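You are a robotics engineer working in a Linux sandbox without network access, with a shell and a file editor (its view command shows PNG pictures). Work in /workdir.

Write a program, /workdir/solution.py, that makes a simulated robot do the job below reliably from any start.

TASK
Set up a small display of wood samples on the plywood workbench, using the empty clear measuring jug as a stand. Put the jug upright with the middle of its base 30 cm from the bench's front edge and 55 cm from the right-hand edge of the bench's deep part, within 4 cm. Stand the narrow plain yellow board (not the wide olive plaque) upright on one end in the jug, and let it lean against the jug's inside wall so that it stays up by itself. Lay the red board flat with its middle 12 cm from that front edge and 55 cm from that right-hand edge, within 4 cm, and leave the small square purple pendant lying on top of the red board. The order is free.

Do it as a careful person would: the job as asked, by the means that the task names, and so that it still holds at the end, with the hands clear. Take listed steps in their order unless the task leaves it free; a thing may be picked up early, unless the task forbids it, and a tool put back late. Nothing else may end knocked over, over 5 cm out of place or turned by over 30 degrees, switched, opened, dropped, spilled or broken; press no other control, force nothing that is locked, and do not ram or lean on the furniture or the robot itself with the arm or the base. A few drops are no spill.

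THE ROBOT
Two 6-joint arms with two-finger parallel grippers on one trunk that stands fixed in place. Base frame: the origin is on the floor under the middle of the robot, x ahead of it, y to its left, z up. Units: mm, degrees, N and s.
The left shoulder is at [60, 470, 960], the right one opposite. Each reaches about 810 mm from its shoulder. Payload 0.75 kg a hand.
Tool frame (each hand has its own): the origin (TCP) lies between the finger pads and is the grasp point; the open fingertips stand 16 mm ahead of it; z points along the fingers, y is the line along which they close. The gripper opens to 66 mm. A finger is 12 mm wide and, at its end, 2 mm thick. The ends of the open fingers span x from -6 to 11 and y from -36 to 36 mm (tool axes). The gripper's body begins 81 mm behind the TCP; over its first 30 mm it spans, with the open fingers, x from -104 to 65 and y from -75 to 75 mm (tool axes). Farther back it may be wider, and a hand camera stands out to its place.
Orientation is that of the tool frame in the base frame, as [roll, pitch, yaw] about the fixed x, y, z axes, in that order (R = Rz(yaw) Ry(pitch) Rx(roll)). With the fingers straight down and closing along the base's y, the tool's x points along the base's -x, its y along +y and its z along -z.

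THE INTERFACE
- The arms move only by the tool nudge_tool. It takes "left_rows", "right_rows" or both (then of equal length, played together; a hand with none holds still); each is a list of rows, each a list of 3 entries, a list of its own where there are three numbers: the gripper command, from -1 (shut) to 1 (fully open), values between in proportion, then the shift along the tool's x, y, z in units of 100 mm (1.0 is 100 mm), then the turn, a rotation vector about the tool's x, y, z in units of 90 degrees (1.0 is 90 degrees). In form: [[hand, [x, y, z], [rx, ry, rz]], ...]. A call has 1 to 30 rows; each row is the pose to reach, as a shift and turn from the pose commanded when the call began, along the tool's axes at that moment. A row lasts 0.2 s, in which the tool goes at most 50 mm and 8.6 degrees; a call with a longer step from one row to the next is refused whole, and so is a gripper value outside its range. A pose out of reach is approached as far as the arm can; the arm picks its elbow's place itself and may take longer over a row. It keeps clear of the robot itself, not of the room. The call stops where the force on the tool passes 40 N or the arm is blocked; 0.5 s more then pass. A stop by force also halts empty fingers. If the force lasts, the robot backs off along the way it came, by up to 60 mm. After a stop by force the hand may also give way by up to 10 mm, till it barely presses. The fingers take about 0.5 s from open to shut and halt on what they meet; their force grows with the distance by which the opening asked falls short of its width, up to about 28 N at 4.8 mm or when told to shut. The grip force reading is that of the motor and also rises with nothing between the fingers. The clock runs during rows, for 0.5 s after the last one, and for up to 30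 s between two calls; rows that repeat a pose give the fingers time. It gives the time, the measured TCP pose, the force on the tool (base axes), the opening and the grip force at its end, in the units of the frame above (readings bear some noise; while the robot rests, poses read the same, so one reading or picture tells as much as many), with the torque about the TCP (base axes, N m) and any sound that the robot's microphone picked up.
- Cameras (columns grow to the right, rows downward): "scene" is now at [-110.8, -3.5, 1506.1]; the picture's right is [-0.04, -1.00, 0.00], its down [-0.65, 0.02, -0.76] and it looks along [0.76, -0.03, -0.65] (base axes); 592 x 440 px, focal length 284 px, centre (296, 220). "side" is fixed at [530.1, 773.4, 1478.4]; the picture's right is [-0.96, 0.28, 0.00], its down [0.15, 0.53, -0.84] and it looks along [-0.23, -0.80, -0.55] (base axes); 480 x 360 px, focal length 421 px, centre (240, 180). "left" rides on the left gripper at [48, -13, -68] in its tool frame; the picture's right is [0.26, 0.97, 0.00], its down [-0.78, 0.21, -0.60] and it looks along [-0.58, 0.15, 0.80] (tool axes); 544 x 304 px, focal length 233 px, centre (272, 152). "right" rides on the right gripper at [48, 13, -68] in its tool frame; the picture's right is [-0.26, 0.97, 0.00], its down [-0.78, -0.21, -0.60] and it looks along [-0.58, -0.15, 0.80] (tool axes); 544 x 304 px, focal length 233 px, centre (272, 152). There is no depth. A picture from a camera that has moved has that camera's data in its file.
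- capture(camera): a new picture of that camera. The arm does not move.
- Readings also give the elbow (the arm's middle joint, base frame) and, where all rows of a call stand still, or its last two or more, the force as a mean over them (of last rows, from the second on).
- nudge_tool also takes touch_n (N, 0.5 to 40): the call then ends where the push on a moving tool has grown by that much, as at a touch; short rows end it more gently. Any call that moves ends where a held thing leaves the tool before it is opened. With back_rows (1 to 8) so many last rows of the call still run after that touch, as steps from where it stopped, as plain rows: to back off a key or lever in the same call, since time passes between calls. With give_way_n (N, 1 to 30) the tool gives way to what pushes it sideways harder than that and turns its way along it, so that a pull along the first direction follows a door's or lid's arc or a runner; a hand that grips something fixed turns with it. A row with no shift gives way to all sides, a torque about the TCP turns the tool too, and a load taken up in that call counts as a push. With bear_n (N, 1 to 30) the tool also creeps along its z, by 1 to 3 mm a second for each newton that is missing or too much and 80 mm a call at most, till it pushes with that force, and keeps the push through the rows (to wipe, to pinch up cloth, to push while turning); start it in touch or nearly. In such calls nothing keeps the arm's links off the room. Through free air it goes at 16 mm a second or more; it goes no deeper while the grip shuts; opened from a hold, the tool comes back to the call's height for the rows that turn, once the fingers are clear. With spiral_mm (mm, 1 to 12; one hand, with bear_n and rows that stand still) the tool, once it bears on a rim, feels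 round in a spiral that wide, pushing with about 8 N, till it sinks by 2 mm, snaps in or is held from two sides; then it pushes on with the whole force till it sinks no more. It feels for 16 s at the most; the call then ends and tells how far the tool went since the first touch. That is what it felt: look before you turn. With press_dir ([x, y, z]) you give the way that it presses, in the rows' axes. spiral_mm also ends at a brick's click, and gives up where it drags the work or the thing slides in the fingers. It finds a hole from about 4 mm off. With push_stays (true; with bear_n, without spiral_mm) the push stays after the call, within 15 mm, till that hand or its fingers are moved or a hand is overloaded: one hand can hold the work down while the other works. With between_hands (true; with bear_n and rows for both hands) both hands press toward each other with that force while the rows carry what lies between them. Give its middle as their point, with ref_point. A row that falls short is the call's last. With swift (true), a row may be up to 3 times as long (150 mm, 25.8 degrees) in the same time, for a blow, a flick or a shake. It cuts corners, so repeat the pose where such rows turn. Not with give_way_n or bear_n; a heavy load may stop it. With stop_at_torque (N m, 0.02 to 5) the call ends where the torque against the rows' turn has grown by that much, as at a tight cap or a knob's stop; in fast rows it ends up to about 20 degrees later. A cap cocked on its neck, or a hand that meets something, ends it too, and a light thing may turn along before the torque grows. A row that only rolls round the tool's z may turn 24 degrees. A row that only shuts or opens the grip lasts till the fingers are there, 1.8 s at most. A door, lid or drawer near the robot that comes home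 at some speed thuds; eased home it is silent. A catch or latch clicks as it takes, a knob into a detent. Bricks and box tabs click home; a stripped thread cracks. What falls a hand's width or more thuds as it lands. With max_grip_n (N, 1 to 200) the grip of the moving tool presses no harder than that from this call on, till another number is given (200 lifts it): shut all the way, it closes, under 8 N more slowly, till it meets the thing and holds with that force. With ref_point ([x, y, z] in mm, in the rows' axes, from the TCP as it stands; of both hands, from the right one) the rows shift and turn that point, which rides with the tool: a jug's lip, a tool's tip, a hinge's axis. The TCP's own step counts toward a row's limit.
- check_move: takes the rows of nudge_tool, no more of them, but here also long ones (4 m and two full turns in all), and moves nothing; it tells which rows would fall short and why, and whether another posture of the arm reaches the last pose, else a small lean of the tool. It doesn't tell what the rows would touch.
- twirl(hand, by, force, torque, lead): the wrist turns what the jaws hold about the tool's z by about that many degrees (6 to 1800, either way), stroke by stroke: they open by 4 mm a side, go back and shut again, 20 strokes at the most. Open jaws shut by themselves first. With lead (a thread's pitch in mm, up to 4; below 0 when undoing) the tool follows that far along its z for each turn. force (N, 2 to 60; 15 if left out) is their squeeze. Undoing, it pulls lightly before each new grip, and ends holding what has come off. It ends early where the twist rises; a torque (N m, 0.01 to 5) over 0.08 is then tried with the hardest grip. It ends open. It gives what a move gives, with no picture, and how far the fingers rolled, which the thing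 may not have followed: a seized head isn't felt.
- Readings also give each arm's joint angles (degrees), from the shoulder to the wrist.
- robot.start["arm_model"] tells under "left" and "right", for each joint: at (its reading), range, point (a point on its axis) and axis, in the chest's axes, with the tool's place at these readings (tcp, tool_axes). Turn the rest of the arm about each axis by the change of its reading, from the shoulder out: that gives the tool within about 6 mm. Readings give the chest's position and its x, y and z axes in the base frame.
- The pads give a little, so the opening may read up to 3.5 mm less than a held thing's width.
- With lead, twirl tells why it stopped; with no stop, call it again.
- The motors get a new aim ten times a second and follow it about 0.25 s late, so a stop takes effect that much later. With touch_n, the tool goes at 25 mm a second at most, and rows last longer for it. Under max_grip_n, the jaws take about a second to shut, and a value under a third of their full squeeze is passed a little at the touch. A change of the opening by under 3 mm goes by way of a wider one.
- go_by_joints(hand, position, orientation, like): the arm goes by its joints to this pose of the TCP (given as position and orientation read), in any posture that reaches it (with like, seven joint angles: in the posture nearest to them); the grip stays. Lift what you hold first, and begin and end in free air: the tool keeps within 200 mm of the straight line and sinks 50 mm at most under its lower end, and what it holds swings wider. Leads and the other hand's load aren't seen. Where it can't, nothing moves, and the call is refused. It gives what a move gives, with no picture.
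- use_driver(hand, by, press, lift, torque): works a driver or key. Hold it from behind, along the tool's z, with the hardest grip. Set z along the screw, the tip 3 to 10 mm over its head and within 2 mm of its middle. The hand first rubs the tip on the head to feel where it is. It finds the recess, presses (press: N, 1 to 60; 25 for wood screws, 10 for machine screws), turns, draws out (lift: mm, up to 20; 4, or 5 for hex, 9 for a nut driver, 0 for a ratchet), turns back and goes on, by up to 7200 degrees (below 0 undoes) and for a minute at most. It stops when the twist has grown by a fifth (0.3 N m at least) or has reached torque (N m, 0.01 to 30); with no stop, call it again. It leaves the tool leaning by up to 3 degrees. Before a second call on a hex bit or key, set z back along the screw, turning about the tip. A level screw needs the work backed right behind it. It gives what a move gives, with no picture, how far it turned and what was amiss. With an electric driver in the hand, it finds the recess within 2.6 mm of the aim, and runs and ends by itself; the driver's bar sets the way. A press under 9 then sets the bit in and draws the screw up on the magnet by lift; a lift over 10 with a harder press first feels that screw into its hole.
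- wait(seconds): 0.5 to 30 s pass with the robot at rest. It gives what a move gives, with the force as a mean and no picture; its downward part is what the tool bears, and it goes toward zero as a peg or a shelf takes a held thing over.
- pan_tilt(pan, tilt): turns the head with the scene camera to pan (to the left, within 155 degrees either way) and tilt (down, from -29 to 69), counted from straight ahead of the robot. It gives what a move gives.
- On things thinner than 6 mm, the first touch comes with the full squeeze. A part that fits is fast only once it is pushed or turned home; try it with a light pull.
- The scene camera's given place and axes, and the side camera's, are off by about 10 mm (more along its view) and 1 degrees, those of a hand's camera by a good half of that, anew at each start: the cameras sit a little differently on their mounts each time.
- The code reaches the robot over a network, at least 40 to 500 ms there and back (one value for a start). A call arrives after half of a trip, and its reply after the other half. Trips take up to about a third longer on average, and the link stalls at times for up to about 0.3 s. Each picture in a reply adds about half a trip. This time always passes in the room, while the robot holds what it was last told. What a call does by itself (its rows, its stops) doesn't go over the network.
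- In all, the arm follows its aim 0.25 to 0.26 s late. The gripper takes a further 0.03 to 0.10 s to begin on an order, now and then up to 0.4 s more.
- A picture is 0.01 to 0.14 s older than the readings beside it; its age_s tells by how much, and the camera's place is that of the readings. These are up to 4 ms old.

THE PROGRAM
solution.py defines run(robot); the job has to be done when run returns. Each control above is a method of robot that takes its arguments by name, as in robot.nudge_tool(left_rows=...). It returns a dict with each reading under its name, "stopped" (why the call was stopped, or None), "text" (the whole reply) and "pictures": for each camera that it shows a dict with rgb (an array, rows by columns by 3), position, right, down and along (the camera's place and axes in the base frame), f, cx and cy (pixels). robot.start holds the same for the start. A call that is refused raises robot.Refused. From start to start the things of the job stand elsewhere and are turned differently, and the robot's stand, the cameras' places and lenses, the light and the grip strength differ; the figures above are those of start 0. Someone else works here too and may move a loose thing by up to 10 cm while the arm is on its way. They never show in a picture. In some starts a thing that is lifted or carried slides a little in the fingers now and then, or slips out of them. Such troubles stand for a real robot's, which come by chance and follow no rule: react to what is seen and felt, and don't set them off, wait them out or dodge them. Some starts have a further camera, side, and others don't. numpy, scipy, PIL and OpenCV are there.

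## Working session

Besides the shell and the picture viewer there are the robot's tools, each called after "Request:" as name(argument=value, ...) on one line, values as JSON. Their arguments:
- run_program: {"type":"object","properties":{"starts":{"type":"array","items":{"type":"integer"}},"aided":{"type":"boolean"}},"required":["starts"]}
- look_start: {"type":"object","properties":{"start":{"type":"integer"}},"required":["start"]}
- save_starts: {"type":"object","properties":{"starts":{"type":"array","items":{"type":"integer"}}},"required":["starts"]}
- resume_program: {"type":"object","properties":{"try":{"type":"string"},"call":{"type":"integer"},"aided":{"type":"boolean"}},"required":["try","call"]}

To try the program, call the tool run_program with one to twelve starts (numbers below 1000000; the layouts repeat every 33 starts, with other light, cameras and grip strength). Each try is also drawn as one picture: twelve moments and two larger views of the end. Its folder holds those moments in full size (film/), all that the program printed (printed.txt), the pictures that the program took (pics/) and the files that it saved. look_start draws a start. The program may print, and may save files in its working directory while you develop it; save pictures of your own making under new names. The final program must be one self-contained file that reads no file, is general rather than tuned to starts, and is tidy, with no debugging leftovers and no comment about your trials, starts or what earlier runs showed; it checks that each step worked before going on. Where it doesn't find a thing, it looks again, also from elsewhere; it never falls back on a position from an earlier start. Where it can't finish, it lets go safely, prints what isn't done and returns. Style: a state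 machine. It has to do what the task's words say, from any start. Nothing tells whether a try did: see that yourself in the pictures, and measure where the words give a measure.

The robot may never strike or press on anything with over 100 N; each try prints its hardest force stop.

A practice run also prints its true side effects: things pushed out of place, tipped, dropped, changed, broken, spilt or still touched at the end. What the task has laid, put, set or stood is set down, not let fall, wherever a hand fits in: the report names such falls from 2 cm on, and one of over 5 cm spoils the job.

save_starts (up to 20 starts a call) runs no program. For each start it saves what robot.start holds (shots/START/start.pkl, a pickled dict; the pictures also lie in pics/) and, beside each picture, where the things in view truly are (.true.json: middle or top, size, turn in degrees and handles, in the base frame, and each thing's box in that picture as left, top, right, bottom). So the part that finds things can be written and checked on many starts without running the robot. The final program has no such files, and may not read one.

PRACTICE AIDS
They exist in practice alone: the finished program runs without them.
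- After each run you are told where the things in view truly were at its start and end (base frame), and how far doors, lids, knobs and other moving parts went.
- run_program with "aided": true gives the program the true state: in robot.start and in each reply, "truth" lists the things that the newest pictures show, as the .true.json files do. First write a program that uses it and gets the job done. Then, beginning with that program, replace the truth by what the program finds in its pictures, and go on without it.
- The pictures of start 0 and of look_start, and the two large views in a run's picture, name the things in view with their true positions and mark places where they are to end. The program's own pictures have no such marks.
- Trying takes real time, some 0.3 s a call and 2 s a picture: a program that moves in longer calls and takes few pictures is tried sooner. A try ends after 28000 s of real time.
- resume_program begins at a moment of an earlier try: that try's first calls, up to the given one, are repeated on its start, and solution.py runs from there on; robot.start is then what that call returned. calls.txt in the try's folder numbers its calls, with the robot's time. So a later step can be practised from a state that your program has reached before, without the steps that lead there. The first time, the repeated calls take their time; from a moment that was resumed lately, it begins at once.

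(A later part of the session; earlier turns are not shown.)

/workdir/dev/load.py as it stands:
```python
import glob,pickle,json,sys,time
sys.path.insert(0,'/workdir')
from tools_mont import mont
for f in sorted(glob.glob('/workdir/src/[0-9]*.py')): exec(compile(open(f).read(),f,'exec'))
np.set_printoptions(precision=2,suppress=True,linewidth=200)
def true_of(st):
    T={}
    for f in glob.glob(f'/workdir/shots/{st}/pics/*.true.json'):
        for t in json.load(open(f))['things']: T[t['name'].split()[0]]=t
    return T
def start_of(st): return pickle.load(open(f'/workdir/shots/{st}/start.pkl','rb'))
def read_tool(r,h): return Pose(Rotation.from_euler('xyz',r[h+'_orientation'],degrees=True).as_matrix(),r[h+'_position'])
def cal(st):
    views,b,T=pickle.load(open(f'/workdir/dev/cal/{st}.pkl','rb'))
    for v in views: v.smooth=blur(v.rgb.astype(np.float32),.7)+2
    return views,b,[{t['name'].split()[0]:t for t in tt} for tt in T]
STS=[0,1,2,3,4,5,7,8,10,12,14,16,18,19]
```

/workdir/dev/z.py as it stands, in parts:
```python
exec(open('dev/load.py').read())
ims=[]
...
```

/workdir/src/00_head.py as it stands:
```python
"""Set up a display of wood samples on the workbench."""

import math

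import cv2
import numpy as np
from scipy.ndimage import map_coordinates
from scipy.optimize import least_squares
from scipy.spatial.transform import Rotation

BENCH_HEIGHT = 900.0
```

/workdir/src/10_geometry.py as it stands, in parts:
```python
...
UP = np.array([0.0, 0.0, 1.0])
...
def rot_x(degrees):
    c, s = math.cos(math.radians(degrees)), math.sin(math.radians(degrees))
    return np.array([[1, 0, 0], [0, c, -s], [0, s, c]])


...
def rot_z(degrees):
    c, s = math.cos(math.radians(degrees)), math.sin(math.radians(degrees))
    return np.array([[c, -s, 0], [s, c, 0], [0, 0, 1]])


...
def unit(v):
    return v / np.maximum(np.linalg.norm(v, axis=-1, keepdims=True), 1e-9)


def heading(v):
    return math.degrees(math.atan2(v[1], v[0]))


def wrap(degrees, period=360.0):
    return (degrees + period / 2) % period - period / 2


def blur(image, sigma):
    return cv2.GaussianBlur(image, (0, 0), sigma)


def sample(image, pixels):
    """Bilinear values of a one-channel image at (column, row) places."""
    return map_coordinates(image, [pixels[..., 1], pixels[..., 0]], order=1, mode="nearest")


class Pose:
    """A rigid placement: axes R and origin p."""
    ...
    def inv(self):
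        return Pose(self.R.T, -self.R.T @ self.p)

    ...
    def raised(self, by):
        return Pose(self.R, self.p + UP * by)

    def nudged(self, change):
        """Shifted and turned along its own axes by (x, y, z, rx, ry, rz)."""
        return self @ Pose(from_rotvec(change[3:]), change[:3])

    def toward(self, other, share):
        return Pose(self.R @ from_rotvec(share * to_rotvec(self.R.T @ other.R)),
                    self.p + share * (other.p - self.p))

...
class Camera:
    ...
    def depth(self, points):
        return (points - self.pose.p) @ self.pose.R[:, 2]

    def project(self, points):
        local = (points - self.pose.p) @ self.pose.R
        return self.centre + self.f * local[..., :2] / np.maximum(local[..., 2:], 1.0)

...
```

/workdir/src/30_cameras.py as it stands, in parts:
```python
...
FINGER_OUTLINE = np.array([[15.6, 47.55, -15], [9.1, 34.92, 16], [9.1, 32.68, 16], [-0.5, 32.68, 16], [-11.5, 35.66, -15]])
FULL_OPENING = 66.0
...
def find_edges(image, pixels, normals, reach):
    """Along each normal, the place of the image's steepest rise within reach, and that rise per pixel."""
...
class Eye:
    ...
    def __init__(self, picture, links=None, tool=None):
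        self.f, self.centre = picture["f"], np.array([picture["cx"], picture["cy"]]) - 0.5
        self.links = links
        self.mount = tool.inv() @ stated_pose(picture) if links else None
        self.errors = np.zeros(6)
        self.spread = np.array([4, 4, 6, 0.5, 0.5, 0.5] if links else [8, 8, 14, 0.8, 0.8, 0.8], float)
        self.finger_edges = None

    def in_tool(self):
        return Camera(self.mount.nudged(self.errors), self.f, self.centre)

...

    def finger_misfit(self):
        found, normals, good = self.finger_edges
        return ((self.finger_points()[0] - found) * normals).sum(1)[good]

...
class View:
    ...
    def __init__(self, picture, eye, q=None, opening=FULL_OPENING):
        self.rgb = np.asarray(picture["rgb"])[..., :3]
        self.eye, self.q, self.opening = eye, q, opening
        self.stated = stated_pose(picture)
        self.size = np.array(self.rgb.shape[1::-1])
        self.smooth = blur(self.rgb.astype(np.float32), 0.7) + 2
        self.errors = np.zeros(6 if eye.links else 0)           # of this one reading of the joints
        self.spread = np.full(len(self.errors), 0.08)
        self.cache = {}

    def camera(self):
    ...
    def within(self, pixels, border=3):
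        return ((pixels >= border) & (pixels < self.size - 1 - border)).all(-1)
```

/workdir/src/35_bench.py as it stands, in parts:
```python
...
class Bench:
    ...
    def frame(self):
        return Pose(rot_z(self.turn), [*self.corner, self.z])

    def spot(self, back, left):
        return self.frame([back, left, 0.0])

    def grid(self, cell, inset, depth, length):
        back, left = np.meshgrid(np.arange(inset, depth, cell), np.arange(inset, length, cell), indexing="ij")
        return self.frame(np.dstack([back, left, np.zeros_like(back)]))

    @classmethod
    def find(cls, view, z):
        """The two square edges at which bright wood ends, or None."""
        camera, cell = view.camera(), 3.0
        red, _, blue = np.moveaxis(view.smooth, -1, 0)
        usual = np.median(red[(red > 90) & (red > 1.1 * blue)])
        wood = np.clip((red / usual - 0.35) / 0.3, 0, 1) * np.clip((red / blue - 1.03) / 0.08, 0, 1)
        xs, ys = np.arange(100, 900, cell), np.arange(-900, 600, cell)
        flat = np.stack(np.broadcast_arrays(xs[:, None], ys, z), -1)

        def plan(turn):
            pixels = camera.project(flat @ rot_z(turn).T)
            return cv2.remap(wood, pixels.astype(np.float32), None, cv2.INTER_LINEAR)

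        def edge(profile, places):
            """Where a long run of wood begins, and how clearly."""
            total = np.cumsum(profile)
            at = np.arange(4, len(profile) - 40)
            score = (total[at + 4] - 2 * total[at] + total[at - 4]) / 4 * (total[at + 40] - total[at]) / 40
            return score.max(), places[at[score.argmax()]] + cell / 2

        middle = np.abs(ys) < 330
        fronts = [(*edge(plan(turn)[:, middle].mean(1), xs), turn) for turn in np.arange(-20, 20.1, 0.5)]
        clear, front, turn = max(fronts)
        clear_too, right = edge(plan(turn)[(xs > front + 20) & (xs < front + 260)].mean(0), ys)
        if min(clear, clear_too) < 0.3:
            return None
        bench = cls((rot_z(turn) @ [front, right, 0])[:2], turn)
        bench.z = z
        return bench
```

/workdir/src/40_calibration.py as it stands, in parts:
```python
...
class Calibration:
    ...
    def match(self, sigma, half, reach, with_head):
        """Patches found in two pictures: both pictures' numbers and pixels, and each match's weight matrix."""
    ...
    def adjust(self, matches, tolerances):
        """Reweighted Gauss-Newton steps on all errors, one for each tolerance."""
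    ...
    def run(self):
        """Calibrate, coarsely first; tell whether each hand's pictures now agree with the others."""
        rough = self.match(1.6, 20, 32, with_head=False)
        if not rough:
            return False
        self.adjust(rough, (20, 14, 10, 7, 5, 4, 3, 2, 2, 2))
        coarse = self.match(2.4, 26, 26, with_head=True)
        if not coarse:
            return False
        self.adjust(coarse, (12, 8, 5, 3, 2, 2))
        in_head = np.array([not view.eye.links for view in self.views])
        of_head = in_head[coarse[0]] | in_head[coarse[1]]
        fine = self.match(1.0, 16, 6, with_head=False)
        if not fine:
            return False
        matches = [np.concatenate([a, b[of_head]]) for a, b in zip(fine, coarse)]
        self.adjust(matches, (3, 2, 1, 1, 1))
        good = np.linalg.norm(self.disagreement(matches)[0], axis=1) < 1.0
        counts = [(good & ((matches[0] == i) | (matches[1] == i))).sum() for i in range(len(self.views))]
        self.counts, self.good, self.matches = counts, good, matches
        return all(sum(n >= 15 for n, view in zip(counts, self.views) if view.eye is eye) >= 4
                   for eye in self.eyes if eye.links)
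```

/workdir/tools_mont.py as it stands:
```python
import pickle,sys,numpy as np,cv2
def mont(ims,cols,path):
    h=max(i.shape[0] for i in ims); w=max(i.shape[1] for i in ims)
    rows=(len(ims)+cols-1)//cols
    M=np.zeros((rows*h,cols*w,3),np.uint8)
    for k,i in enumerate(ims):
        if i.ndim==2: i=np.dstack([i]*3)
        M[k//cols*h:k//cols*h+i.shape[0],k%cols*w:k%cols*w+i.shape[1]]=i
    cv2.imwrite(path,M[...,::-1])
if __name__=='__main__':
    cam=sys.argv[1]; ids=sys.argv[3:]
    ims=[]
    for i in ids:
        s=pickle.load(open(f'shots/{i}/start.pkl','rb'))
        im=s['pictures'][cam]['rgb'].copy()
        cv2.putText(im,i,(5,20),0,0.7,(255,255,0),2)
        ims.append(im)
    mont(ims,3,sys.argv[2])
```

View /workdir/v/a.png

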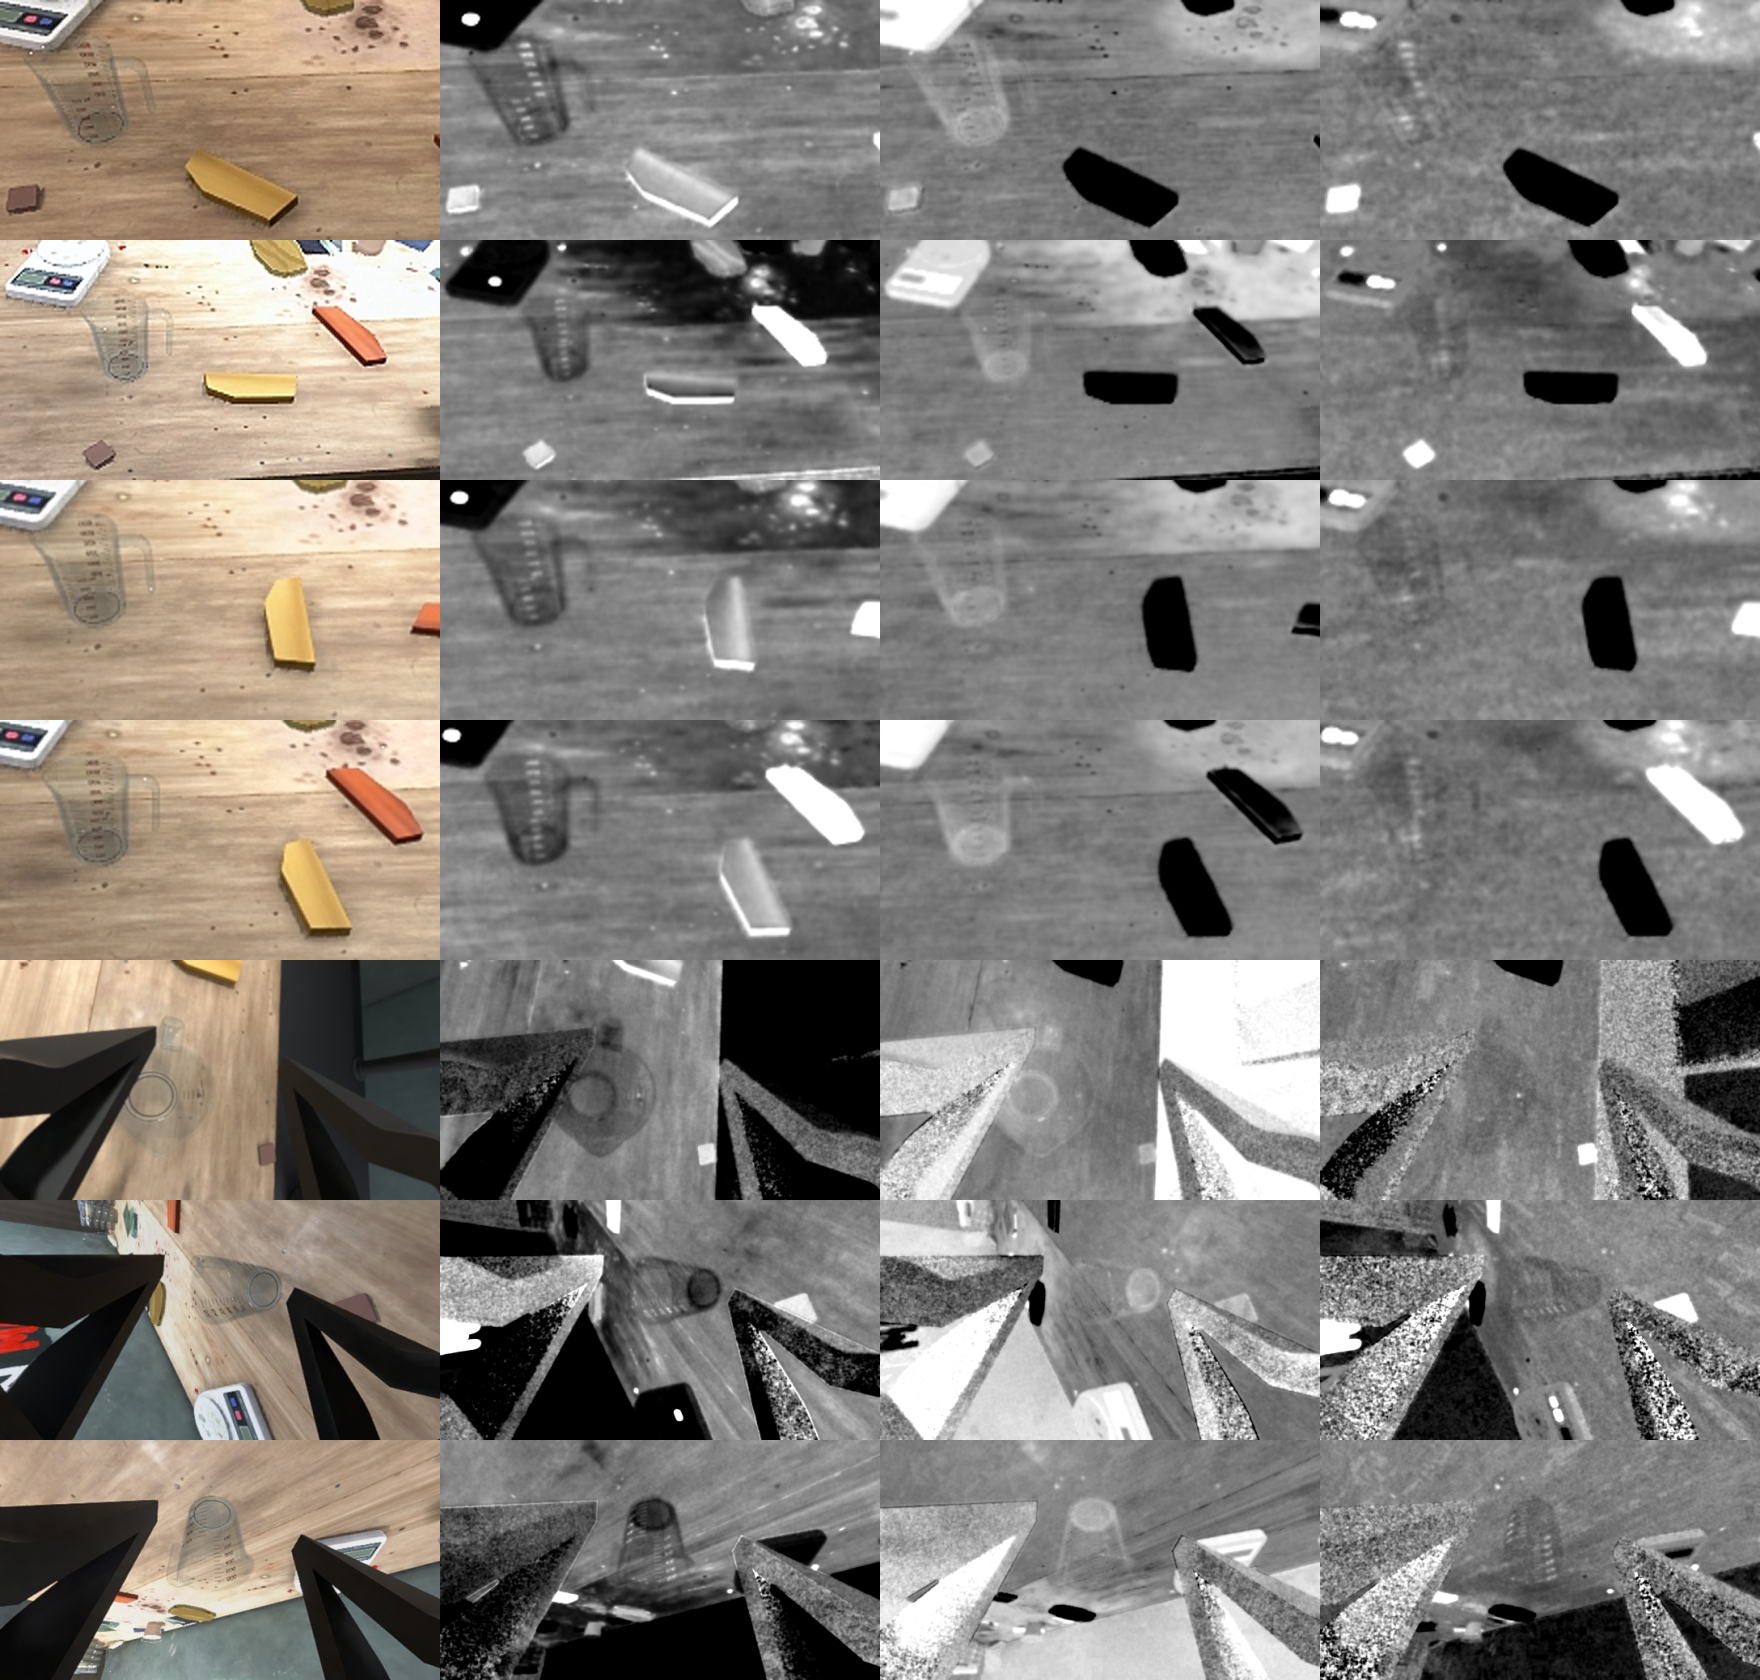

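```bash
cd /workdir; python - <<'EOF'
s=open('src/10_geometry.py').read()
s=s.replace('''def blur(''','''def ramp(value, zero, one):
    return np.clip((value - zero) / (one - zero), 0, 1)


def blur(''')
s=s.replace('''    def toward(''','''    def swung(self, pivot, change):
        """Carried along with a pivot that is nudged."""
        return pivot.nudged(change) @ pivot.inv() @ self

    def toward(''')
open('src/10_geometry.py','w').write(s)
s=open('src/30_cameras.py').read()
s=s.replace('''        self.finger_edges = None
''','''        self.finger_edges = None
        self.wood = None                        # the bench's colour in this camera
''')
s=s.replace('''    def finger_misfit(''','''    def finger_mask(self, shape, opening):
        """The two wedges of a picture that the fingers may hide."""
        mask = np.zeros(shape, np.uint8)
        for side in (1, -1):
            corner = self.in_tool().project((FINGER_OUTLINE - [0, (FULL_OPENING - opening) / 2, 0]) * [1, side, 1])
            wedge = [corner[1] + 2000 * unit(corner[0] - corner[1]), *corner[1:4], corner[3] + 2000 * unit(corner[4] - corner[3])]
            cv2.fillPoly(mask, [np.round(wedge).astype(np.int32)], 1)
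        return cv2.dilate(mask, np.ones((9, 9)))

    def finger_misfit(''')
s=s.replace('''        self.cache = {}
''','')
s+='''
    @cached_property
    def clear(self):
        """1 where no finger is in the way."""
        shape = self.rgb.shape[:2]
        return 1 - self.eye.finger_mask(shape, self.opening).astype(np.float32) if self.eye.links else np.ones(shape, np.float32)

    @cached_property
    def tones(self):
        """How much redder and bluer, against its green, and how much brighter than the bench each pixel is (logs)."""
        r, g, b = np.moveaxis(np.log((self.smooth + 4) / (self.eye.wood + 4)), -1, 0)
        return r - g, b - g, g

    def shows(self, points):
        """Which of these points are in the picture and not behind a finger."""
        camera = self.camera()
        pixels = camera.project(points)
        return self.within(pixels) & (camera.depth(points) > 20) & (sample(self.clear, pixels) > 0.99)

    def from_above(self, image, grid):
        """An image of this view laid onto a grid of points, and where it is known."""
        camera = self.camera()
        pixels = camera.project(grid).astype(np.float32)
        known = (cv2.remap(self.clear, pixels, None, cv2.INTER_LINEAR) > 0.99) & (camera.depth(grid) > 20)
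        return cv2.remap(image, pixels, None, cv2.INTER_LINEAR), known.astype(np.float32)
'''
open('src/30_cameras.py','w').write(s)
s=open('src/00_head.py').read()
s=s.replace('import math\n','import math\nfrom functools import cached_property\n')
open('src/00_head.py','w').write(s)
s=open('src/35_bench.py').read()
s=s.replace("np.clip((red / usual - 0.35) / 0.3, 0, 1) * np.clip((red / blue - 1.03) / 0.08, 0, 1)","ramp(red / usual, 0.35, 0.65) * ramp(red / blue, 1.03, 1.11)")
s=s.replace('''    @classmethod
''','''    def colour(self, views):
        """The median colour of the deep part in these pictures."""
        points = self.grid(10, inset=20, depth=360, length=900).reshape(-1, 3)
        pixels = [view.camera().project(points[view.shows(points)]).astype(int) for view in views]
        return np.median(np.vstack([view.smooth[at[:, 1], at[:, 0]] for view, at in zip(views, pixels)]), axis=0)

    @classmethod
''')
open('src/35_bench.py','w').write(s)
s=open('src/40_calibration.py').read()
s=s.replace('''        coarse = self.match(2.4, 26, 26, with_head=True)
        if not coarse:
            return False
        self.adjust(coarse, (12, 8, 5, 3, 2, 2))
''','''        for reach, tolerances in ((50, (30, 20, 12, 8, 5, 3, 2, 2)), (10, (3, 2, 2))):
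            coarse = self.match(2.4, 26, reach, with_head=True)
            if not coarse:
                return False
            self.adjust(coarse, tolerances)
''')
open('src/40_calibration.py','w').write(s)
EOF
cat > src/50_slabs.py <<'EOF'

# ---------------------------------------------------------------- the boards and the pendant

LYING = np.array([15, 15, 0.01, 0.01, 0.01, 10])        # how freely a fit may shift (mm) and turn (degrees) a thing
LOOSE = np.array([10, 10, 10, 10, 10, 10])
GRIPPED = np.array([8, 1, 4, 1.5, 8, 4])


def yellow_tint(redder, bluer, _):
    return ramp(redder + bluer, 0, -0.26) * ramp(bluer, 0, -0.08)


def red_tint(redder, bluer, _):
    return ramp(redder, 0.04, 0.34) * ramp(redder + bluer, -0.12, -0.02)


def purple_tint(redder, bluer, brighter):
    return (ramp(redder + bluer, 0.01, 0.15) * ramp(redder, -0.05, 0.01) * ramp(redder, 0.36, 0.24)
            * ramp(bluer, -0.06, 0) * ramp(brighter, 0.25, 0.05))


class Slab:
    """A flat convex piece of wood, known by its outline and tint. Its frame lies at its middle, x along it."""

    def __init__(self, name, outline, thickness, tint):
        self.name, self.thickness, self.tint = name, thickness, tint
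        self.outline = np.array(outline, float)
        self.size = np.ptp(self.outline, axis=0)
        self.corners = np.array([[*corner, z] for corner in self.outline for z in (-thickness / 2, thickness / 2)])
        edges = np.roll(self.outline, -1, axis=0) - self.outline
        self.normals = np.vstack([unit(np.c_[edges[:, 1], -edges[:, 0], np.zeros(len(edges))]), UP, -UP])
        self.offsets = (self.corners @ self.normals.T).max(0)
        self.skin = np.vstack([np.linspace(a, b, 2 + int(np.linalg.norm(b - a) / 6))
                               for a, b in zip(self.corners, np.roll(self.corners, -2, axis=0))])
        self.rests = [np.eye(3), rot_x(180)]                    # the ways it can lie: on a face, or on a long edge
        self.rests += [rot_x(90) @ rot_z(-90 - heading(normal)) for normal, edge in zip(self.normals, edges)
                       if np.linalg.norm(edge) > 90]
        self.pose = None

    def distance(self, points):
        return (self.pose.inv()(points) @ self.normals.T - self.offsets).max(-1)

    def resting(self, R, place):
        """Its pose with these axes, its middle over the place and its lowest corner at the place's height."""
        return Pose(R, place).raised(-(self.corners @ R[2]).min())

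    def edge_points(self, pose, camera):
        """Points along its outline as the camera sees it (own axes), their pixels, and the outward normals."""
        corners = camera.project(pose(self.corners))
        hull = cv2.convexHull(corners.astype(np.float32), returnPoints=False).ravel()
        points, normals = [], []
        for a, b in zip(hull, np.roll(hull, -1)):
            along = corners[b] - corners[a]
            count = int(min(np.linalg.norm(along) / 2, np.linalg.norm(self.corners[b] - self.corners[a]) / 2.5))
            points += list(np.linspace(self.corners[a], self.corners[b], count + 2)[1:-1])
            normals += [unit(np.array([along[1], -along[0]]))] * count
        points = np.reshape(points, (-1, 3))
        return points, camera.project(pose(points)), np.reshape(normals, (-1, 2))

    def fit(self, views, start, freedom, pivot=None, slack=10.0):
        """The pose near start at which its outline lies best on the tinted patch in each view."""
        pivot = pivot or Pose(p=start.p)
        seen = [(view, view.camera(), self.tint(*view.tones)) for view in views]
        change = np.zeros(6)
        for reach in (slack, slack, slack / 2, 3.0, 2.0):
            pose, marks = start.swung(pivot, change * freedom), []
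            for view, camera, tint in seen:
                scale = camera.f / np.linalg.norm(pose.p - camera.pose.p)               # pixels a mm
                points, pixels, normals = self.edge_points(pose, camera)
                found, rise = find_edges(-tint, pixels, normals, max(2, round(reach * scale)))
                good = (rise > 0.1) & view.within(found) & view.shows(pose(points)) & (sample(view.clear, found) > 0.99)
                marks.append((camera, points[good], found[good], normals[good], max(0.7, reach * scale / 4)))

            def misfit(trial):
                moved = start.swung(pivot, trial * freedom)
                gaps = np.concatenate([((camera.project(moved(points)) - found) * normals).sum(1) / tolerance
                                       for camera, points, found, normals, tolerance in marks])
                return np.r_[np.sign(gaps) * np.sqrt(np.log1p(gaps ** 2)), trial]

            change = least_squares(misfit, change, max_nfev=8).x
        return start.swung(pivot, change * freedom)

    def likeness(self, views, pose):
        """The mean overlap (0 to 1) of its silhouette with the tinted patch there."""
        shares = []
        for view in views:
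            camera = view.camera()
            inside = np.zeros(view.clear.shape, np.uint8)
            hull = cv2.convexHull(np.round(16 * np.clip(camera.project(pose(self.corners)), -9999, 9999)).astype(np.int32))
            cv2.fillConvexPoly(inside, hull, 1, shift=4)
            margin = 1 + round(12 * camera.f / np.linalg.norm(pose.p - camera.pose.p))
            near = (cv2.blur(inside.astype(np.float32), (2 * margin + 1,) * 2) > 1e-4) * view.clear
            tint = ramp(self.tint(*view.tones), 0.25, 0.55)
            shares.append((near * inside * tint).sum() / ((near * np.maximum(inside, tint)).sum() + 5))
        return float(np.mean(shares))

    def find(self, view, bench, level=0.0, near=None):
        """Its likeliest pose lying at this level over the bench (within 150 mm of near), and the likeness."""
        cell = 3.0
        grid = bench.grid(cell, inset=-110, depth=620, length=1300) + UP * (level + self.thickness / 2)
        tint, known = view.from_above(ramp(self.tint(*view.tones), 0.25, 0.55), grid)
        evidence = (tint - 0.4) * known
        half = int(self.size[0] / 2 / cell) + 8
        offsets = cell * np.mgrid[-half:half + 1, -half:half + 1].transpose(1, 2, 0)
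        allowed = bench.bears(grid) & (True if near is None else np.linalg.norm((grid - near)[..., :2], axis=-1) < 150)
        tries = []
        for turn in range(0, 180, 6):
            beyond = (np.abs(offsets @ rot_z(turn)[:2, :2]) - self.size / 2).max(-1)
            body, border = beyond < 0, (beyond > 8) & (beyond < 20)
            score = (cv2.filter2D(evidence, -1, (body / body.sum()).astype(np.float32))
                     - cv2.filter2D(tint * known, -1, (border / border.sum()).astype(np.float32)))
            best = np.unravel_index(np.where(allowed, score, -1).argmax(), score.shape)
            tries.append((score[best], turn + bench.turn, grid[best] - UP * self.thickness / 2))
        _, turn, place = max(tries, key=lambda entry: entry[0])
        poses = [self.fit([view], self.resting(rot_z(turn + about) @ rest, place), LYING)
                 for rest in self.rests for about in (0, 180)]
        return max(((pose, self.likeness([view], pose)) for pose in poses), key=lambda entry: entry[1])


def make_slabs():
    return (Slab("yellow board", [(-80, -28), (81, -28), (76, 8.5), (30, 28.5), (-70.3, 23)], 19, yellow_tint),
            Slab("red board", [(-90, -30), (81, -30), (89.5, 10.5), (28.7, 28.3), (-71.3, 17.8)], 16, red_tint),
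            Slab("pendant", [(-18, -18), (18, -18), (18, 18), (-18, 18)], 8, purple_tint))
EOF
python - <<'EOF'
s=open('/workdir/src/35_bench.py').read()
s=s.replace('''    def colour(''','''    def bears(self, points, inset=0.0):
        """Which points lie over the front of the bench top, where the things of the job are."""
        back, left, _ = np.moveaxis(self.frame.inv()(points), -1, 0)
        return (back > inset) & (back < 500 - inset) & (left > inset) & (left < 1250 - inset)

    def colour(''')
open('/workdir/src/35_bench.py','w').write(s)
s=open('/workdir/dev/load.py').read()
s=s.replace("    return views,b,[","    for e in {v.eye for v in views}: e.wood=b.colour([v for v in views if v.eye is e])\n    return views,b,[")
open('/workdir/dev/load.py','w').write(s)
EOF
cat > dev/sl.py <<'EOF'
exec(open('dev/load.py').read())
Y,R,P=make_slabs()
for st in STS[int(sys.argv[1])::2]:
    V,b,T=cal(st); T0=true_of(st)
    for s,k,off,per in ((Y,'yellow',0,360),(R,'red',-1.8,360),(P,'purple',45,90)):
        t=time.time(); p,l=s.find(V[0],b); tr=T0[k]; e=lambda p:f'{(p.p-tr["centre"])[:2].round(1)} {wrap(heading(p.R[:,0])-tr["yaw"]-off,per):.1f} {p.R[2,2]:.0f}'
        print(st,k,e(p),round(l,2),round(time.time()-t,1),end=' | ')
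        c=[v for v in V[1:-1] if v.shows(p(s.skin)).mean()>.5]; c.sort(key=lambda v:np.linalg.norm(v.camera().pose.p-p.p))
        for v in c[:3]:
            p2,l=s.find(v,b,near=p.p); print(e(p2),round(l,2),end=' | ')
        print(flush=True)
EOF
export OMP_NUM_THREADS=1; python dev/sl.py 0 > /tmp/c0 2>&1 & python dev/sl.py 1 > /tmp/c1 2>&1; wait; cat /tmp/c0 /tmp/c1
```

```text
0 yellow [1.2 1.1] 0.3 1 0.93 3.4 | [ 0.1 -0.3] -0.2 1 0.96 | [-1.1  0.2] -0.2 1 0.97 | [-1.3 -1.4] -0.0 1 0.97 | 
0 red [ 2.5 -2.6] 0.1 1 0.92 3.5 | [ 1.1 -2.5] 0.1 1 0.96 | [ 0.6 -3.4] 0.4 1 0.93 | [ 1.9 -4.3] 0.5 1 0.91 | 
0 purple [-2.4  1.1] -1.9 1 0.91 3.8 | [-1.4 -0. ] -1.1 1 0.86 | [-2.4  0.1] -0.2 1 0.88 | 
2 yellow [9.5 8.1] 0.1 1 0.88 3.4 | [5.2 9.5] 0.2 1 0.96 | [7.7 8.5] 0.2 1 0.96 | [7.9 8.2] 0.3 1 0.96 | 
2 red [10.3  7.7] 0.5 1 0.9 3.3 | [9.6 7.2] 0.3 1 0.98 | [6.5 5.9] 0.8 1 0.88 | [11.5  3.2] -2.1 1 0.86 | 
2 purple [2. 7.] 3.3 1 0.81 4.1 | [1.2 6.6] 0.7 1 0.9 | [1.5 7.2] -1.1 1 0.71 | [1.8 5.4] -2.8 1 0.36 | 
4 yellow [-1.1  1.2] 1.8 1 0.86 3.4 | [-4.1  1.6] 0.3 1 0.98 | [-3.4  1.4] 0.5 1 0.96 | [-4.3  0.1] 0.4 1 0.93 | 
4 red [-2.  -1.6] -0.1 1 0.85 3.5 | [-4.4 -0.6] -0.3 1 0.97 | [-3.3 -2.6] 0.5 1 0.89 | [-2.4 -2.9] 1.6 1 0.83 | 
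4 purple [-5.8  3.1] 1.7 1 0.87 3.7 | [-4.9  2.8] 0.5 1 0.96 | [-8.2  7. ] 27.0 1 0.81 | [-4.6  3.1] 0.6 1 0.94 | 
7 yellow [3.7 4. ] 0.7 1 0.89 3.3 | [-0.3  3.7] 0.5 1 0.96 | [0.9 4.4] 0.3 1 0.95 | [1.4 4.1] 0.8 1 0.94 | 
7 red [6.4 1.1] 1.3 1 0.9 3.1 | [5.2 1.9] 0.8 1 0.97 | [3.1 2.2] 1.6 1 0.98 | [2.7 1.2] 1.1 1 0.89 | 
7 purple [-4.7  1.5] 0.8 1 0.84 3.6 | [-4.  -0.4] 1.5 1 0.87 | [-4.2 -0. ] 1.9 1 0.82 | [-4.1  0.8] 0.2 1 0.83 | 
10 yellow [0.7 5.3] 0.1 1 0.88 3.3 | [1.5 4. ] -0.3 1 0.95 | [-0.4  6.2] 0.9 1 0.94 | [-1.3  4.4] -0.3 1 0.97 | 
10 red [1.9 4.7] 0.4 1 0.92 3.1 | [1.1 4. ] 0.8 1 0.98 | [1.2 3.9] -0.1 1 0.96 | [0.1 4.3] 1.3 1 0.97 | 
10 purple [-4.   3.5] 1.0 1 0.92 3.7 | [-3.8  3.1] 0.2 1 0.93 | [-3.8  4.6] 3.6 1 0.94 | [-3.4  2.9] 2.6 1 0.88 | 
14 yellow [ 5.4 -3.8] -0.5 1 0.9 3.2 | [ 4.3 -1.9] -1.2 1 0.96 | [ 4.6 -2.3] -0.8 1 0.96 | [ 4.  -4.2] -0.6 1 0.95 | 
14 red [-2.1 -9.2] 179.9 -1 0.82 3.1 | [ 0.7 -7.9] -1.1 1 0.98 | [ 1.6 -8.1] -1.0 1 0.97 | [ 3.1 -8.3] -1.3 1 0.88 | 
14 purple [ 7.  -1.4] -0.7 1 0.88 3.3 | [ 7.2 -0.9] -1.3 1 0.95 | [ 7.3 -0.9] -0.7 1 0.96 | [ 7.6 -1.3] -0.6 1 0.86 | 
18 yellow [-13.5   9.2] 1.0 -0 0.91 3.2 | [0.3 1.6] 0.6 1 0.98 | [0.2 2.3] 0.9 1 0.96 | [0.5 2.5] 1.1 1 0.94 | 
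18 red [ 4.5 -1. ] 1.0 1 0.89 3.5 | [ 2.3 -4.6] 1.8 1 0.9 | [ 4.2 -5.3] 2.3 1 0.84 | 
18 purple [-2.4  2.4] 1.3 1 0.85 3.7 | [-2.9  2.3] 2.0 1 0.96 | [-2.7  2.6] 1.2 1 0.96 | [-2.3  2.4] 0.5 1 0.96 | 
1 yellow [ 2.2 -1.9] -0.5 1 0.91 3.4 | [ 0.4 -2. ] -0.1 1 0.97 | [ 0.5 -1. ] -1.0 1 0.93 | [-0.6 -1.7] -0.9 1 0.96 | 
1 red [ 0.5 -0.6] -0.5 1 0.8 3.6 | [-0.8 -0.3] 0.2 1 0.97 | [-1.9 -0.6] 0.1 1 0.95 | [-0.8  0.7] -0.1 1 0.95 | 
1 purple [ 2.9 -1.8] -2.1 1 0.84 3.9 | [ 2.5 -1.8] -1.3 1 0.85 | [ 3.5 -2.3] 1.5 1 0.91 | [ 2.6 -2.5] -1.3 1 0.6 | 
3 yellow [-4.7 -2.2] 0.8 1 0.9 3.2 | [-7.8 -1. ] -0.3 1 0.95 | [-8.7 -1.1] 0.5 1 0.97 | [-7.1 -1.1] -0.2 1 0.98 | 
3 red [-8.2  1.1] -0.0 1 0.91 3.6 | [-10.1   2.1] -1.0 1 0.98 | [-10.6   0. ] 0.0 1 0.94 | [-10.2   0.6] 0.2 1 0.91 | 
3 purple [-5.2 -0.8] 1.4 1 0.89 4.0 | [-4.3 -0.6] -0.1 1 0.93 | [-4.4 -0.8] -0.5 1 0.94 | [-4.4 -1. ] 0.8 1 0.96 | 
5 yellow [3.3 5.3] 0.6 1 0.91 3.4 | [-1.1  6.3] -0.6 1 0.98 | [-0.6  5.1] 0.3 1 0.96 | [1.  5.5] -0.5 1 0.93 | 
5 red [4.3 3.8] -0.3 1 0.88 3.6 | [0.7 2.5] 0.0 1 0.98 | [3.5 2.1] -0.1 1 0.91 | [-0.3  1.1] -0.5 1 0.89 | 
5 purple [-0.7  5.7] 2.6 1 0.81 3.4 | [-1.1  5.2] -0.3 1 0.87 | [-1.   5.7] -0.5 1 0.81 | [-1.2  5.7] -0.1 1 0.9 | 
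8 yellow [3.5 0.3] 0.4 1 0.85 3.1 | [0.5 0.1] -0.3 1 0.97 | [-0.4  1.7] -0.6 1 0.96 | [-0.3 -0.1] -0.8 1 0.95 | 
8 red [ 3.1 -0.6] -0.0 1 0.84 3.5 | [ 0.9 -3.6] 0.4 1 0.96 | [ 1.5 -3.1] 0.5 1 0.97 | [ 3.9 -1.1] -0.1 1 0.92 | 
8 purple [-0.3  0.5] 0.2 1 0.87 3.7 | [0.1 0.9] -1.0 1 0.95 | [-0.9  0.8] 0.1 1 0.73 | [-1.6  0.5] 2.9 1 0.86 | 
12 yellow [-0.7 -2. ] -0.3 1 0.94 3.2 | [-2.7 -1.6] -0.1 1 0.93 | [-2.2 -1.9] 0.3 1 0.94 | [-3.2 -1.9] 0.1 1 0.96 | 
12 red [-1.1 -4.3] -0.3 1 0.9 3.6 | [-3.3 -5. ] -1.3 1 0.97 | [-2.1 -4.6] 0.1 1 0.92 | [-2.2 -4.5] 0.1 1 0.88 | 
12 purple [-2.5 -1.1] 1.2 1 0.87 3.8 | [-2.4 -1.1] 1.0 1 0.93 | [-2.1 -1.5] 0.5 1 0.95 | [-2.  -1.2] -0.0 1 0.91 | 
16 yellow [ 7.1 -2.7] -0.6 1 0.89 2.7 | [ 3.9 -2.2] -0.5 1 0.97 | [ 4.9 -0.7] -1.2 1 0.95 | [ 3.2 -1.5] -0.5 1 0.96 | 
16 red [ 3.3 -6.1] 0.2 1 0.87 3.1 | [ 0.6 -5.3] -0.4 1 0.98 | [ 1.2 -5. ] 0.2 1 0.96 | [-0.1 -3.7] -0.8 1 0.97 | 
16 purple [ 5.2 -2.7] -1.7 1 0.84 3.0 | [ 6.1 -1.1] -0.7 1 0.94 | [ 5.9 -2.1] 0.2 1 0.94 | [ 5.3 -2.4] 2.0 1 0.95 | 
19 yellow [-2.4  2. ] 0.0 1 0.93 3.4 | [-4.7  3.1] 0.0 1 0.96 | [-4.9  2.4] -0.3 1 0.97 | [-4.9  2.4] 0.1 1 0.96 | 
19 red [1.2 0.4] 1.3 1 0.87 3.7 | [-1.1 -4.1] 0.6 1 0.92 | [ 0.  -4.8] 1.5 1 0.89 | 
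19 purple [-8.7  1.1] 2.1 1 0.87 3.1 | [-10.6   0.6] -0.4 1 0.93 | [-8.8  0.5] -3.3 1 0.83 | 
```

```bash
cd /workdir; cat > dev/jg.py <<'EOF'
exec(open('dev/load.py').read())
def ringmap(view,bench,grid,cell):
    a,b,g=view.tones; F=(b-a)-0.5*g
    img,known=view.from_above(F,grid); tot=0; n=0; pad=30
    img=np.pad(img,pad); known=np.pad(known,pad); H,W=grid.shape[:2]
    def at(im,r,an):
        i,j=np.round(r*np.array([np.cos(an),np.sin(an)])/cell).astype(int)+pad; return im[i:i+H,j:j+W]
    for an in np.radians(np.arange(0,360,7.5)):
        k=at(known,31.5,an)*at(known,44,an)*at(known,23,an); c=at(img,31.5,an)
        r=np.clip(c-at(img,23,an),-.1,.1)+np.clip(c-at(img,44,an),-.1,.2)
        r=np.minimum(r,0.1+3*np.minimum(c-at(img,23,an),c-at(img,44,an)).clip(-.1,1))
        tot=tot+k*r; n=n+k
    return tot/(n+10)
ims=[]
for st in STS:
    V,b,T=cal(st); print(st,end=' ')
    for i,v in enumerate(V):
        if 'measuring' not in T[i]: continue
        t=T[i]['measuring']; c=np.array(t['centre'])-rot_z(t['yaw'])@[14,0,62]
        if v.shows(c+np.array([[30,0,0],[-30,0,0],[0,30,0],[0,-30,0]])).sum()<3 or (v.eye.links and np.linalg.norm(v.camera().pose.p-c)>420): continue
        G=b.grid(2,0,500,1250); S=ringmap(v,b,G,2); k=np.unravel_index(S.argmax(),S.shape); far=np.linalg.norm(G-c,axis=-1)>25
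        print(i,(G[k]-c)[:2].round(),S.max().round(2),S[far].max().round(2),end=' | ')
    print()
EOF
python dev/jg.py
```

```text
0 0 [ 82. 358.] 0.11 0.11 | 2 [-1.  2.] 0.23 0.1 | 5 [-3. -0.] 0.22 0.14 | 11 [-1. -0.] 0.21 0.09 | 17 [ 80. 360.] 0.11 0.11 | 
1 0 [ 87. 355.] 0.1 0.1 | 4 [ 2. -3.] 0.21 0.11 | 5 [ 2. -3.] 0.2 0.08 | 11 [ 2. -3.] 0.19 0.11 | 17 [ 87. 355.] 0.11 0.11 | 
2 0 [ 83. 366.] 0.11 0.11 | 2 [4. 8.] 0.19 0.08 | 4 [4. 8.] 0.2 0.08 | 5 [4. 8.] 0.19 0.08 | 7 [4. 8.] 0.18 0.06 | 11 [4. 8.] 0.16 0.13 | 14 [2. 8.] 0.15 0.1 | 17 [ 83. 366.] 0.11 0.11 | 
3 0 [ 80. 356.] 0.12 0.12 | 1 [-6. -0.] 0.2 0.11 | 3 [-6. -2.] 0.23 0.07 | 4 [-6. -2.] 0.22 0.13 | 5 [-6. -0.] 0.2 0.1 | 6 [-6. -2.] 0.24 0.1 | 7 [-6. -0.] 0.21 0.08 | 11 [-6. -2.] 0.24 0.13 | 14 [-6. -2.] 0.22 0.09 | 17 [ 80. 356.] 0.11 0.11 | 
4 0 [ 76. 360.] 0.11 0.11 | 1 [-4.  4.] 0.2 0.07 | 3 [-5.  2.] 0.22 0.13 | 5 [-3.  2.] 0.16 0.15 | 6 [-5.  4.] 0.22 0.09 | 11 [-3.  2.] 0.22 0.1 | 14 [-5.  2.] 0.21 0.07 | 17 [ -1. 380.] 0.11 0.11 | 
5 0 [1. 7.] 0.12 0.11 | 1 [-1.  7.] 0.2 0.08 | 2 [1. 7.] 0.21 0.06 | 3 [-1.  5.] 0.23 0.09 | 5 [1. 7.] 0.19 0.15 | 6 [-1.  7.] 0.23 0.18 | 7 [-1.  7.] 0.19 0.12 | 8 [1. 7.] 0.21 0.06 | 10 [1. 7.] 0.13 0.08 | 13 [ 94. 372.] 0.14 0.14 | 14 [-1.  7.] 0.16 0.09 | 16 [ 76. 371.] 0.11 0.11 | 17 [1. 7.] 0.12 0.11 | 
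7 0 [ 76. 363.] 0.11 0.11 | 2 [-3.  3.] 0.22 0.12 | 5 [-3.  3.] 0.21 0.13 | 7 [-3.  3.] 0.22 0.06 | 11 [-3.  1.] 0.21 0.08 | 17 [ 76. 363.] 0.1 0.1 | 
8 0 [ 82. 360.] 0.09 0.09 | 4 [-2. -0.] 0.2 0.1 | 5 [0. 2.] 0.21 0.1 | 6 [0. 2.] 0.2 0.13 | 7 [0. 2.] 0.21 0.06 | 11 [0. 2.] 0.2 0.11 | 17 [ 82. 360.] 0.11 0.11 | 
10 0 [-3.  4.] 0.13 0.11 | 1 [-3.  4.] 0.2 0.1 | 2 [-3.  4.] 0.22 0.06 | 3 [-3.  4.] 0.23 0.1 | 5 [-3.  4.] 0.2 0.16 | 6 [-3.  4.] 0.23 0.16 | 7 [-3.  4.] 0.18 0.11 | 8 [-3.  4.] 0.22 0.06 | 10 [-3.  4.] 0.17 0.08 | 14 [-3.  4.] 0.18 0.09 | 16 [ 84. 362.] 0.1 0.1 | 17 [-3.  4.] 0.13 0.11 | 
12 0 [-2. -0.] 0.13 0.11 | 1 [-2. -0.] 0.19 0.09 | 2 [-2. -2.] 0.21 0.1 | 3 [-2. -2.] 0.24 0.11 | 5 [-2. -2.] 0.2 0.12 | 6 [-2. -2.] 0.23 0.09 | 7 [-2. -0.] 0.2 0.11 | 14 [-2. -0.] 0.17 0.13 | 16 [-2. -0.] 0.11 0.1 | 17 [-2. -0.] 0.13 0.11 | 
14 0 [ 93. 354.] 0.11 0.11 | 1 [ 8. -4.] 0.21 0.1 | 2 [ 8. -4.] 0.23 0.17 | 5 [ 8. -4.] 0.2 0.1 | 6 [ 8. -4.] 0.23 0.17 | 7 [ 6. -4.] 0.19 0.12 | 8 [ 8. -4.] 0.21 0.08 | 10 [ 8. -4.] 0.2 0.08 | 14 [ 8. -4.] 0.18 0.09 | 16 [ 8. -4.] 0.12 0.09 | 17 [ 93. 352.] 0.11 0.11 | 
16 0 [ 92. 357.] 0.09 0.09 | 4 [ 5. -4.] 0.21 0.1 | 5 [ 5. -2.] 0.2 0.09 | 7 [ 5. -2.] 0.2 0.08 | 11 [ 5. -2.] 0.22 0.1 | 17 [ 92. 357.] 0.09 0.09 | 
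18 0 [-1.  3.] 0.12 0.1 | 1 [-1.  3.] 0.21 0.09 | 2 [-1.  3.] 0.21 0.09 | 3 [-1.  3.] 0.23 0.12 | 5 [-1.  3.] 0.21 0.07 | 6 [-1.  3.] 0.23 0.09 | 7 [-1.  3.] 0.17 0.13 | 10 [-1.  3.] 0.2 0.08 | 14 [-1.  3.] 0.2 0.07 | 16 [-1.  3.] 0.12 0.08 | 17 [-1.  3.] 0.11 0.1 | 
19 0 [ 71. 361.] 0.11 0.11 | 2 [-8.  3.] 0.17 0.09 | 4 [-8.  3.] 0.22 0.07 | 5 [-8.  3.] 0.2 0.09 | 7 [-8.  3.] 0.19 0.05 | 11 [-8.  3.] 0.16 0.13 | 17 [ 71. 361.] 0.11 0.11 | 
```

```bash
cd /workdir; cat > dev/jg2.py <<'EOF'
exec(open('dev/load.py').read())
from scipy.optimize import minimize
an=np.radians(np.arange(0,360,5)); ring=np.c_[31.5*np.cos(an),31.5*np.sin(an),0*an]
X,H=np.meshgrid(np.arange(-80,110,.5),np.arange(140,-15,-.5)); side=np.dstack([X,0*X,H])
X,Y=np.meshgrid(np.arange(-80,110,.5),np.arange(-77.5,77.5,.5)); top=np.dstack([X,Y,0*X+124])
A,H=np.meshgrid(np.radians(np.arange(-180,180,.5)),np.arange(125,0,-.5)); R=38.3+H*11.7/125; cone=np.dstack([R*np.cos(A),R*np.sin(A),H])
acc={k:[0,0] for k in('side','top','cone')}; J={}
for st in STS:
    if st==4: continue
    V,b,T=cal(st); t=true_of(st)['measuring']; c=np.array(t['centre'])-rot_z(t['yaw'])@[14,0,62]; c[2]=b.z
    vs=[v for v in V[1:-1] if v.shows(c+ring).mean()>.7 and np.linalg.norm(v.camera().pose.p-c)<450]
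    F=[(lambda f:f-blur(f,3))(v.tones[1]-v.tones[0]-.5*v.tones[2]).clip(-.1,.2) for v in vs]; cams=[v.camera() for v in vs]
    sc=lambda d:-sum(sample(f,cm.project(c+ring+[*d,0])).mean() for f,cm in zip(F,cams))
    d=min(((x,y) for x in range(-12,13,2) for y in range(-12,13,2)),key=sc); d=minimize(sc,d,method='Nelder-Mead',options=dict(initial_simplex=np.array(d)+[[0,0],[1,0],[0,1.]])).x
    P=Pose(rot_z(-90+b.turn),c+[*d,0]); J[st]=P
    for v in V[1:-1]:
        e=P.inv()(v.camera().pose.p)-[0,0,70]
        if np.linalg.norm(e)>420: continue
        a,bl,g=v.tones; f=(bl-a); ok=(abs(f-.1)<.35)&(abs(a+bl)<.12)&(v.clear>0); f=np.where(ok,f,0).astype(np.float32); m=ok.astype(np.float32)
        hp=(f-blur(f,10)/(blur(m,10)+1e-3))*m; r=((a-blur(a,4))*v.clear).clip(-.1,.3).astype(np.float32)
        for k,G,im,use in (('side',side,hp,abs(unit(e)[1])>.55),('top',top,hp,unit(e)[2]>.8),('cone',cone,r,True)):
            if use:
                I,kn=v.from_above(im,P(G)); acc[k][0]+=I*kn; acc[k][1]+=kn
pickle.dump(J,open('dev/jugposes.pkl','wb'))
ims=[]
for k,(s,n) in acc.items():
    im=np.clip(128+s/(n+1)*(2500 if k!='cone' else 2500),0,255).astype(np.uint8); im=cv2.cvtColor(cv2.resize(im,None,fx=2,fy=2),cv2.COLOR_GRAY2RGB); print(k,n.max())
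    im[::80,::4]=(255,0,0); im[::4,::80]=(255,0,0); ims.append(im)
o=np.vstack([np.hstack(ims[:2])[:,:1520],np.pad(ims[2],((0,0),(0,80),(0,0)))]); cv2.imwrite('v/a.png',o[...,::-1])
EOF
python dev/jg2.py
```

```text
side 17.0
top 60.0
cone 126.0
```

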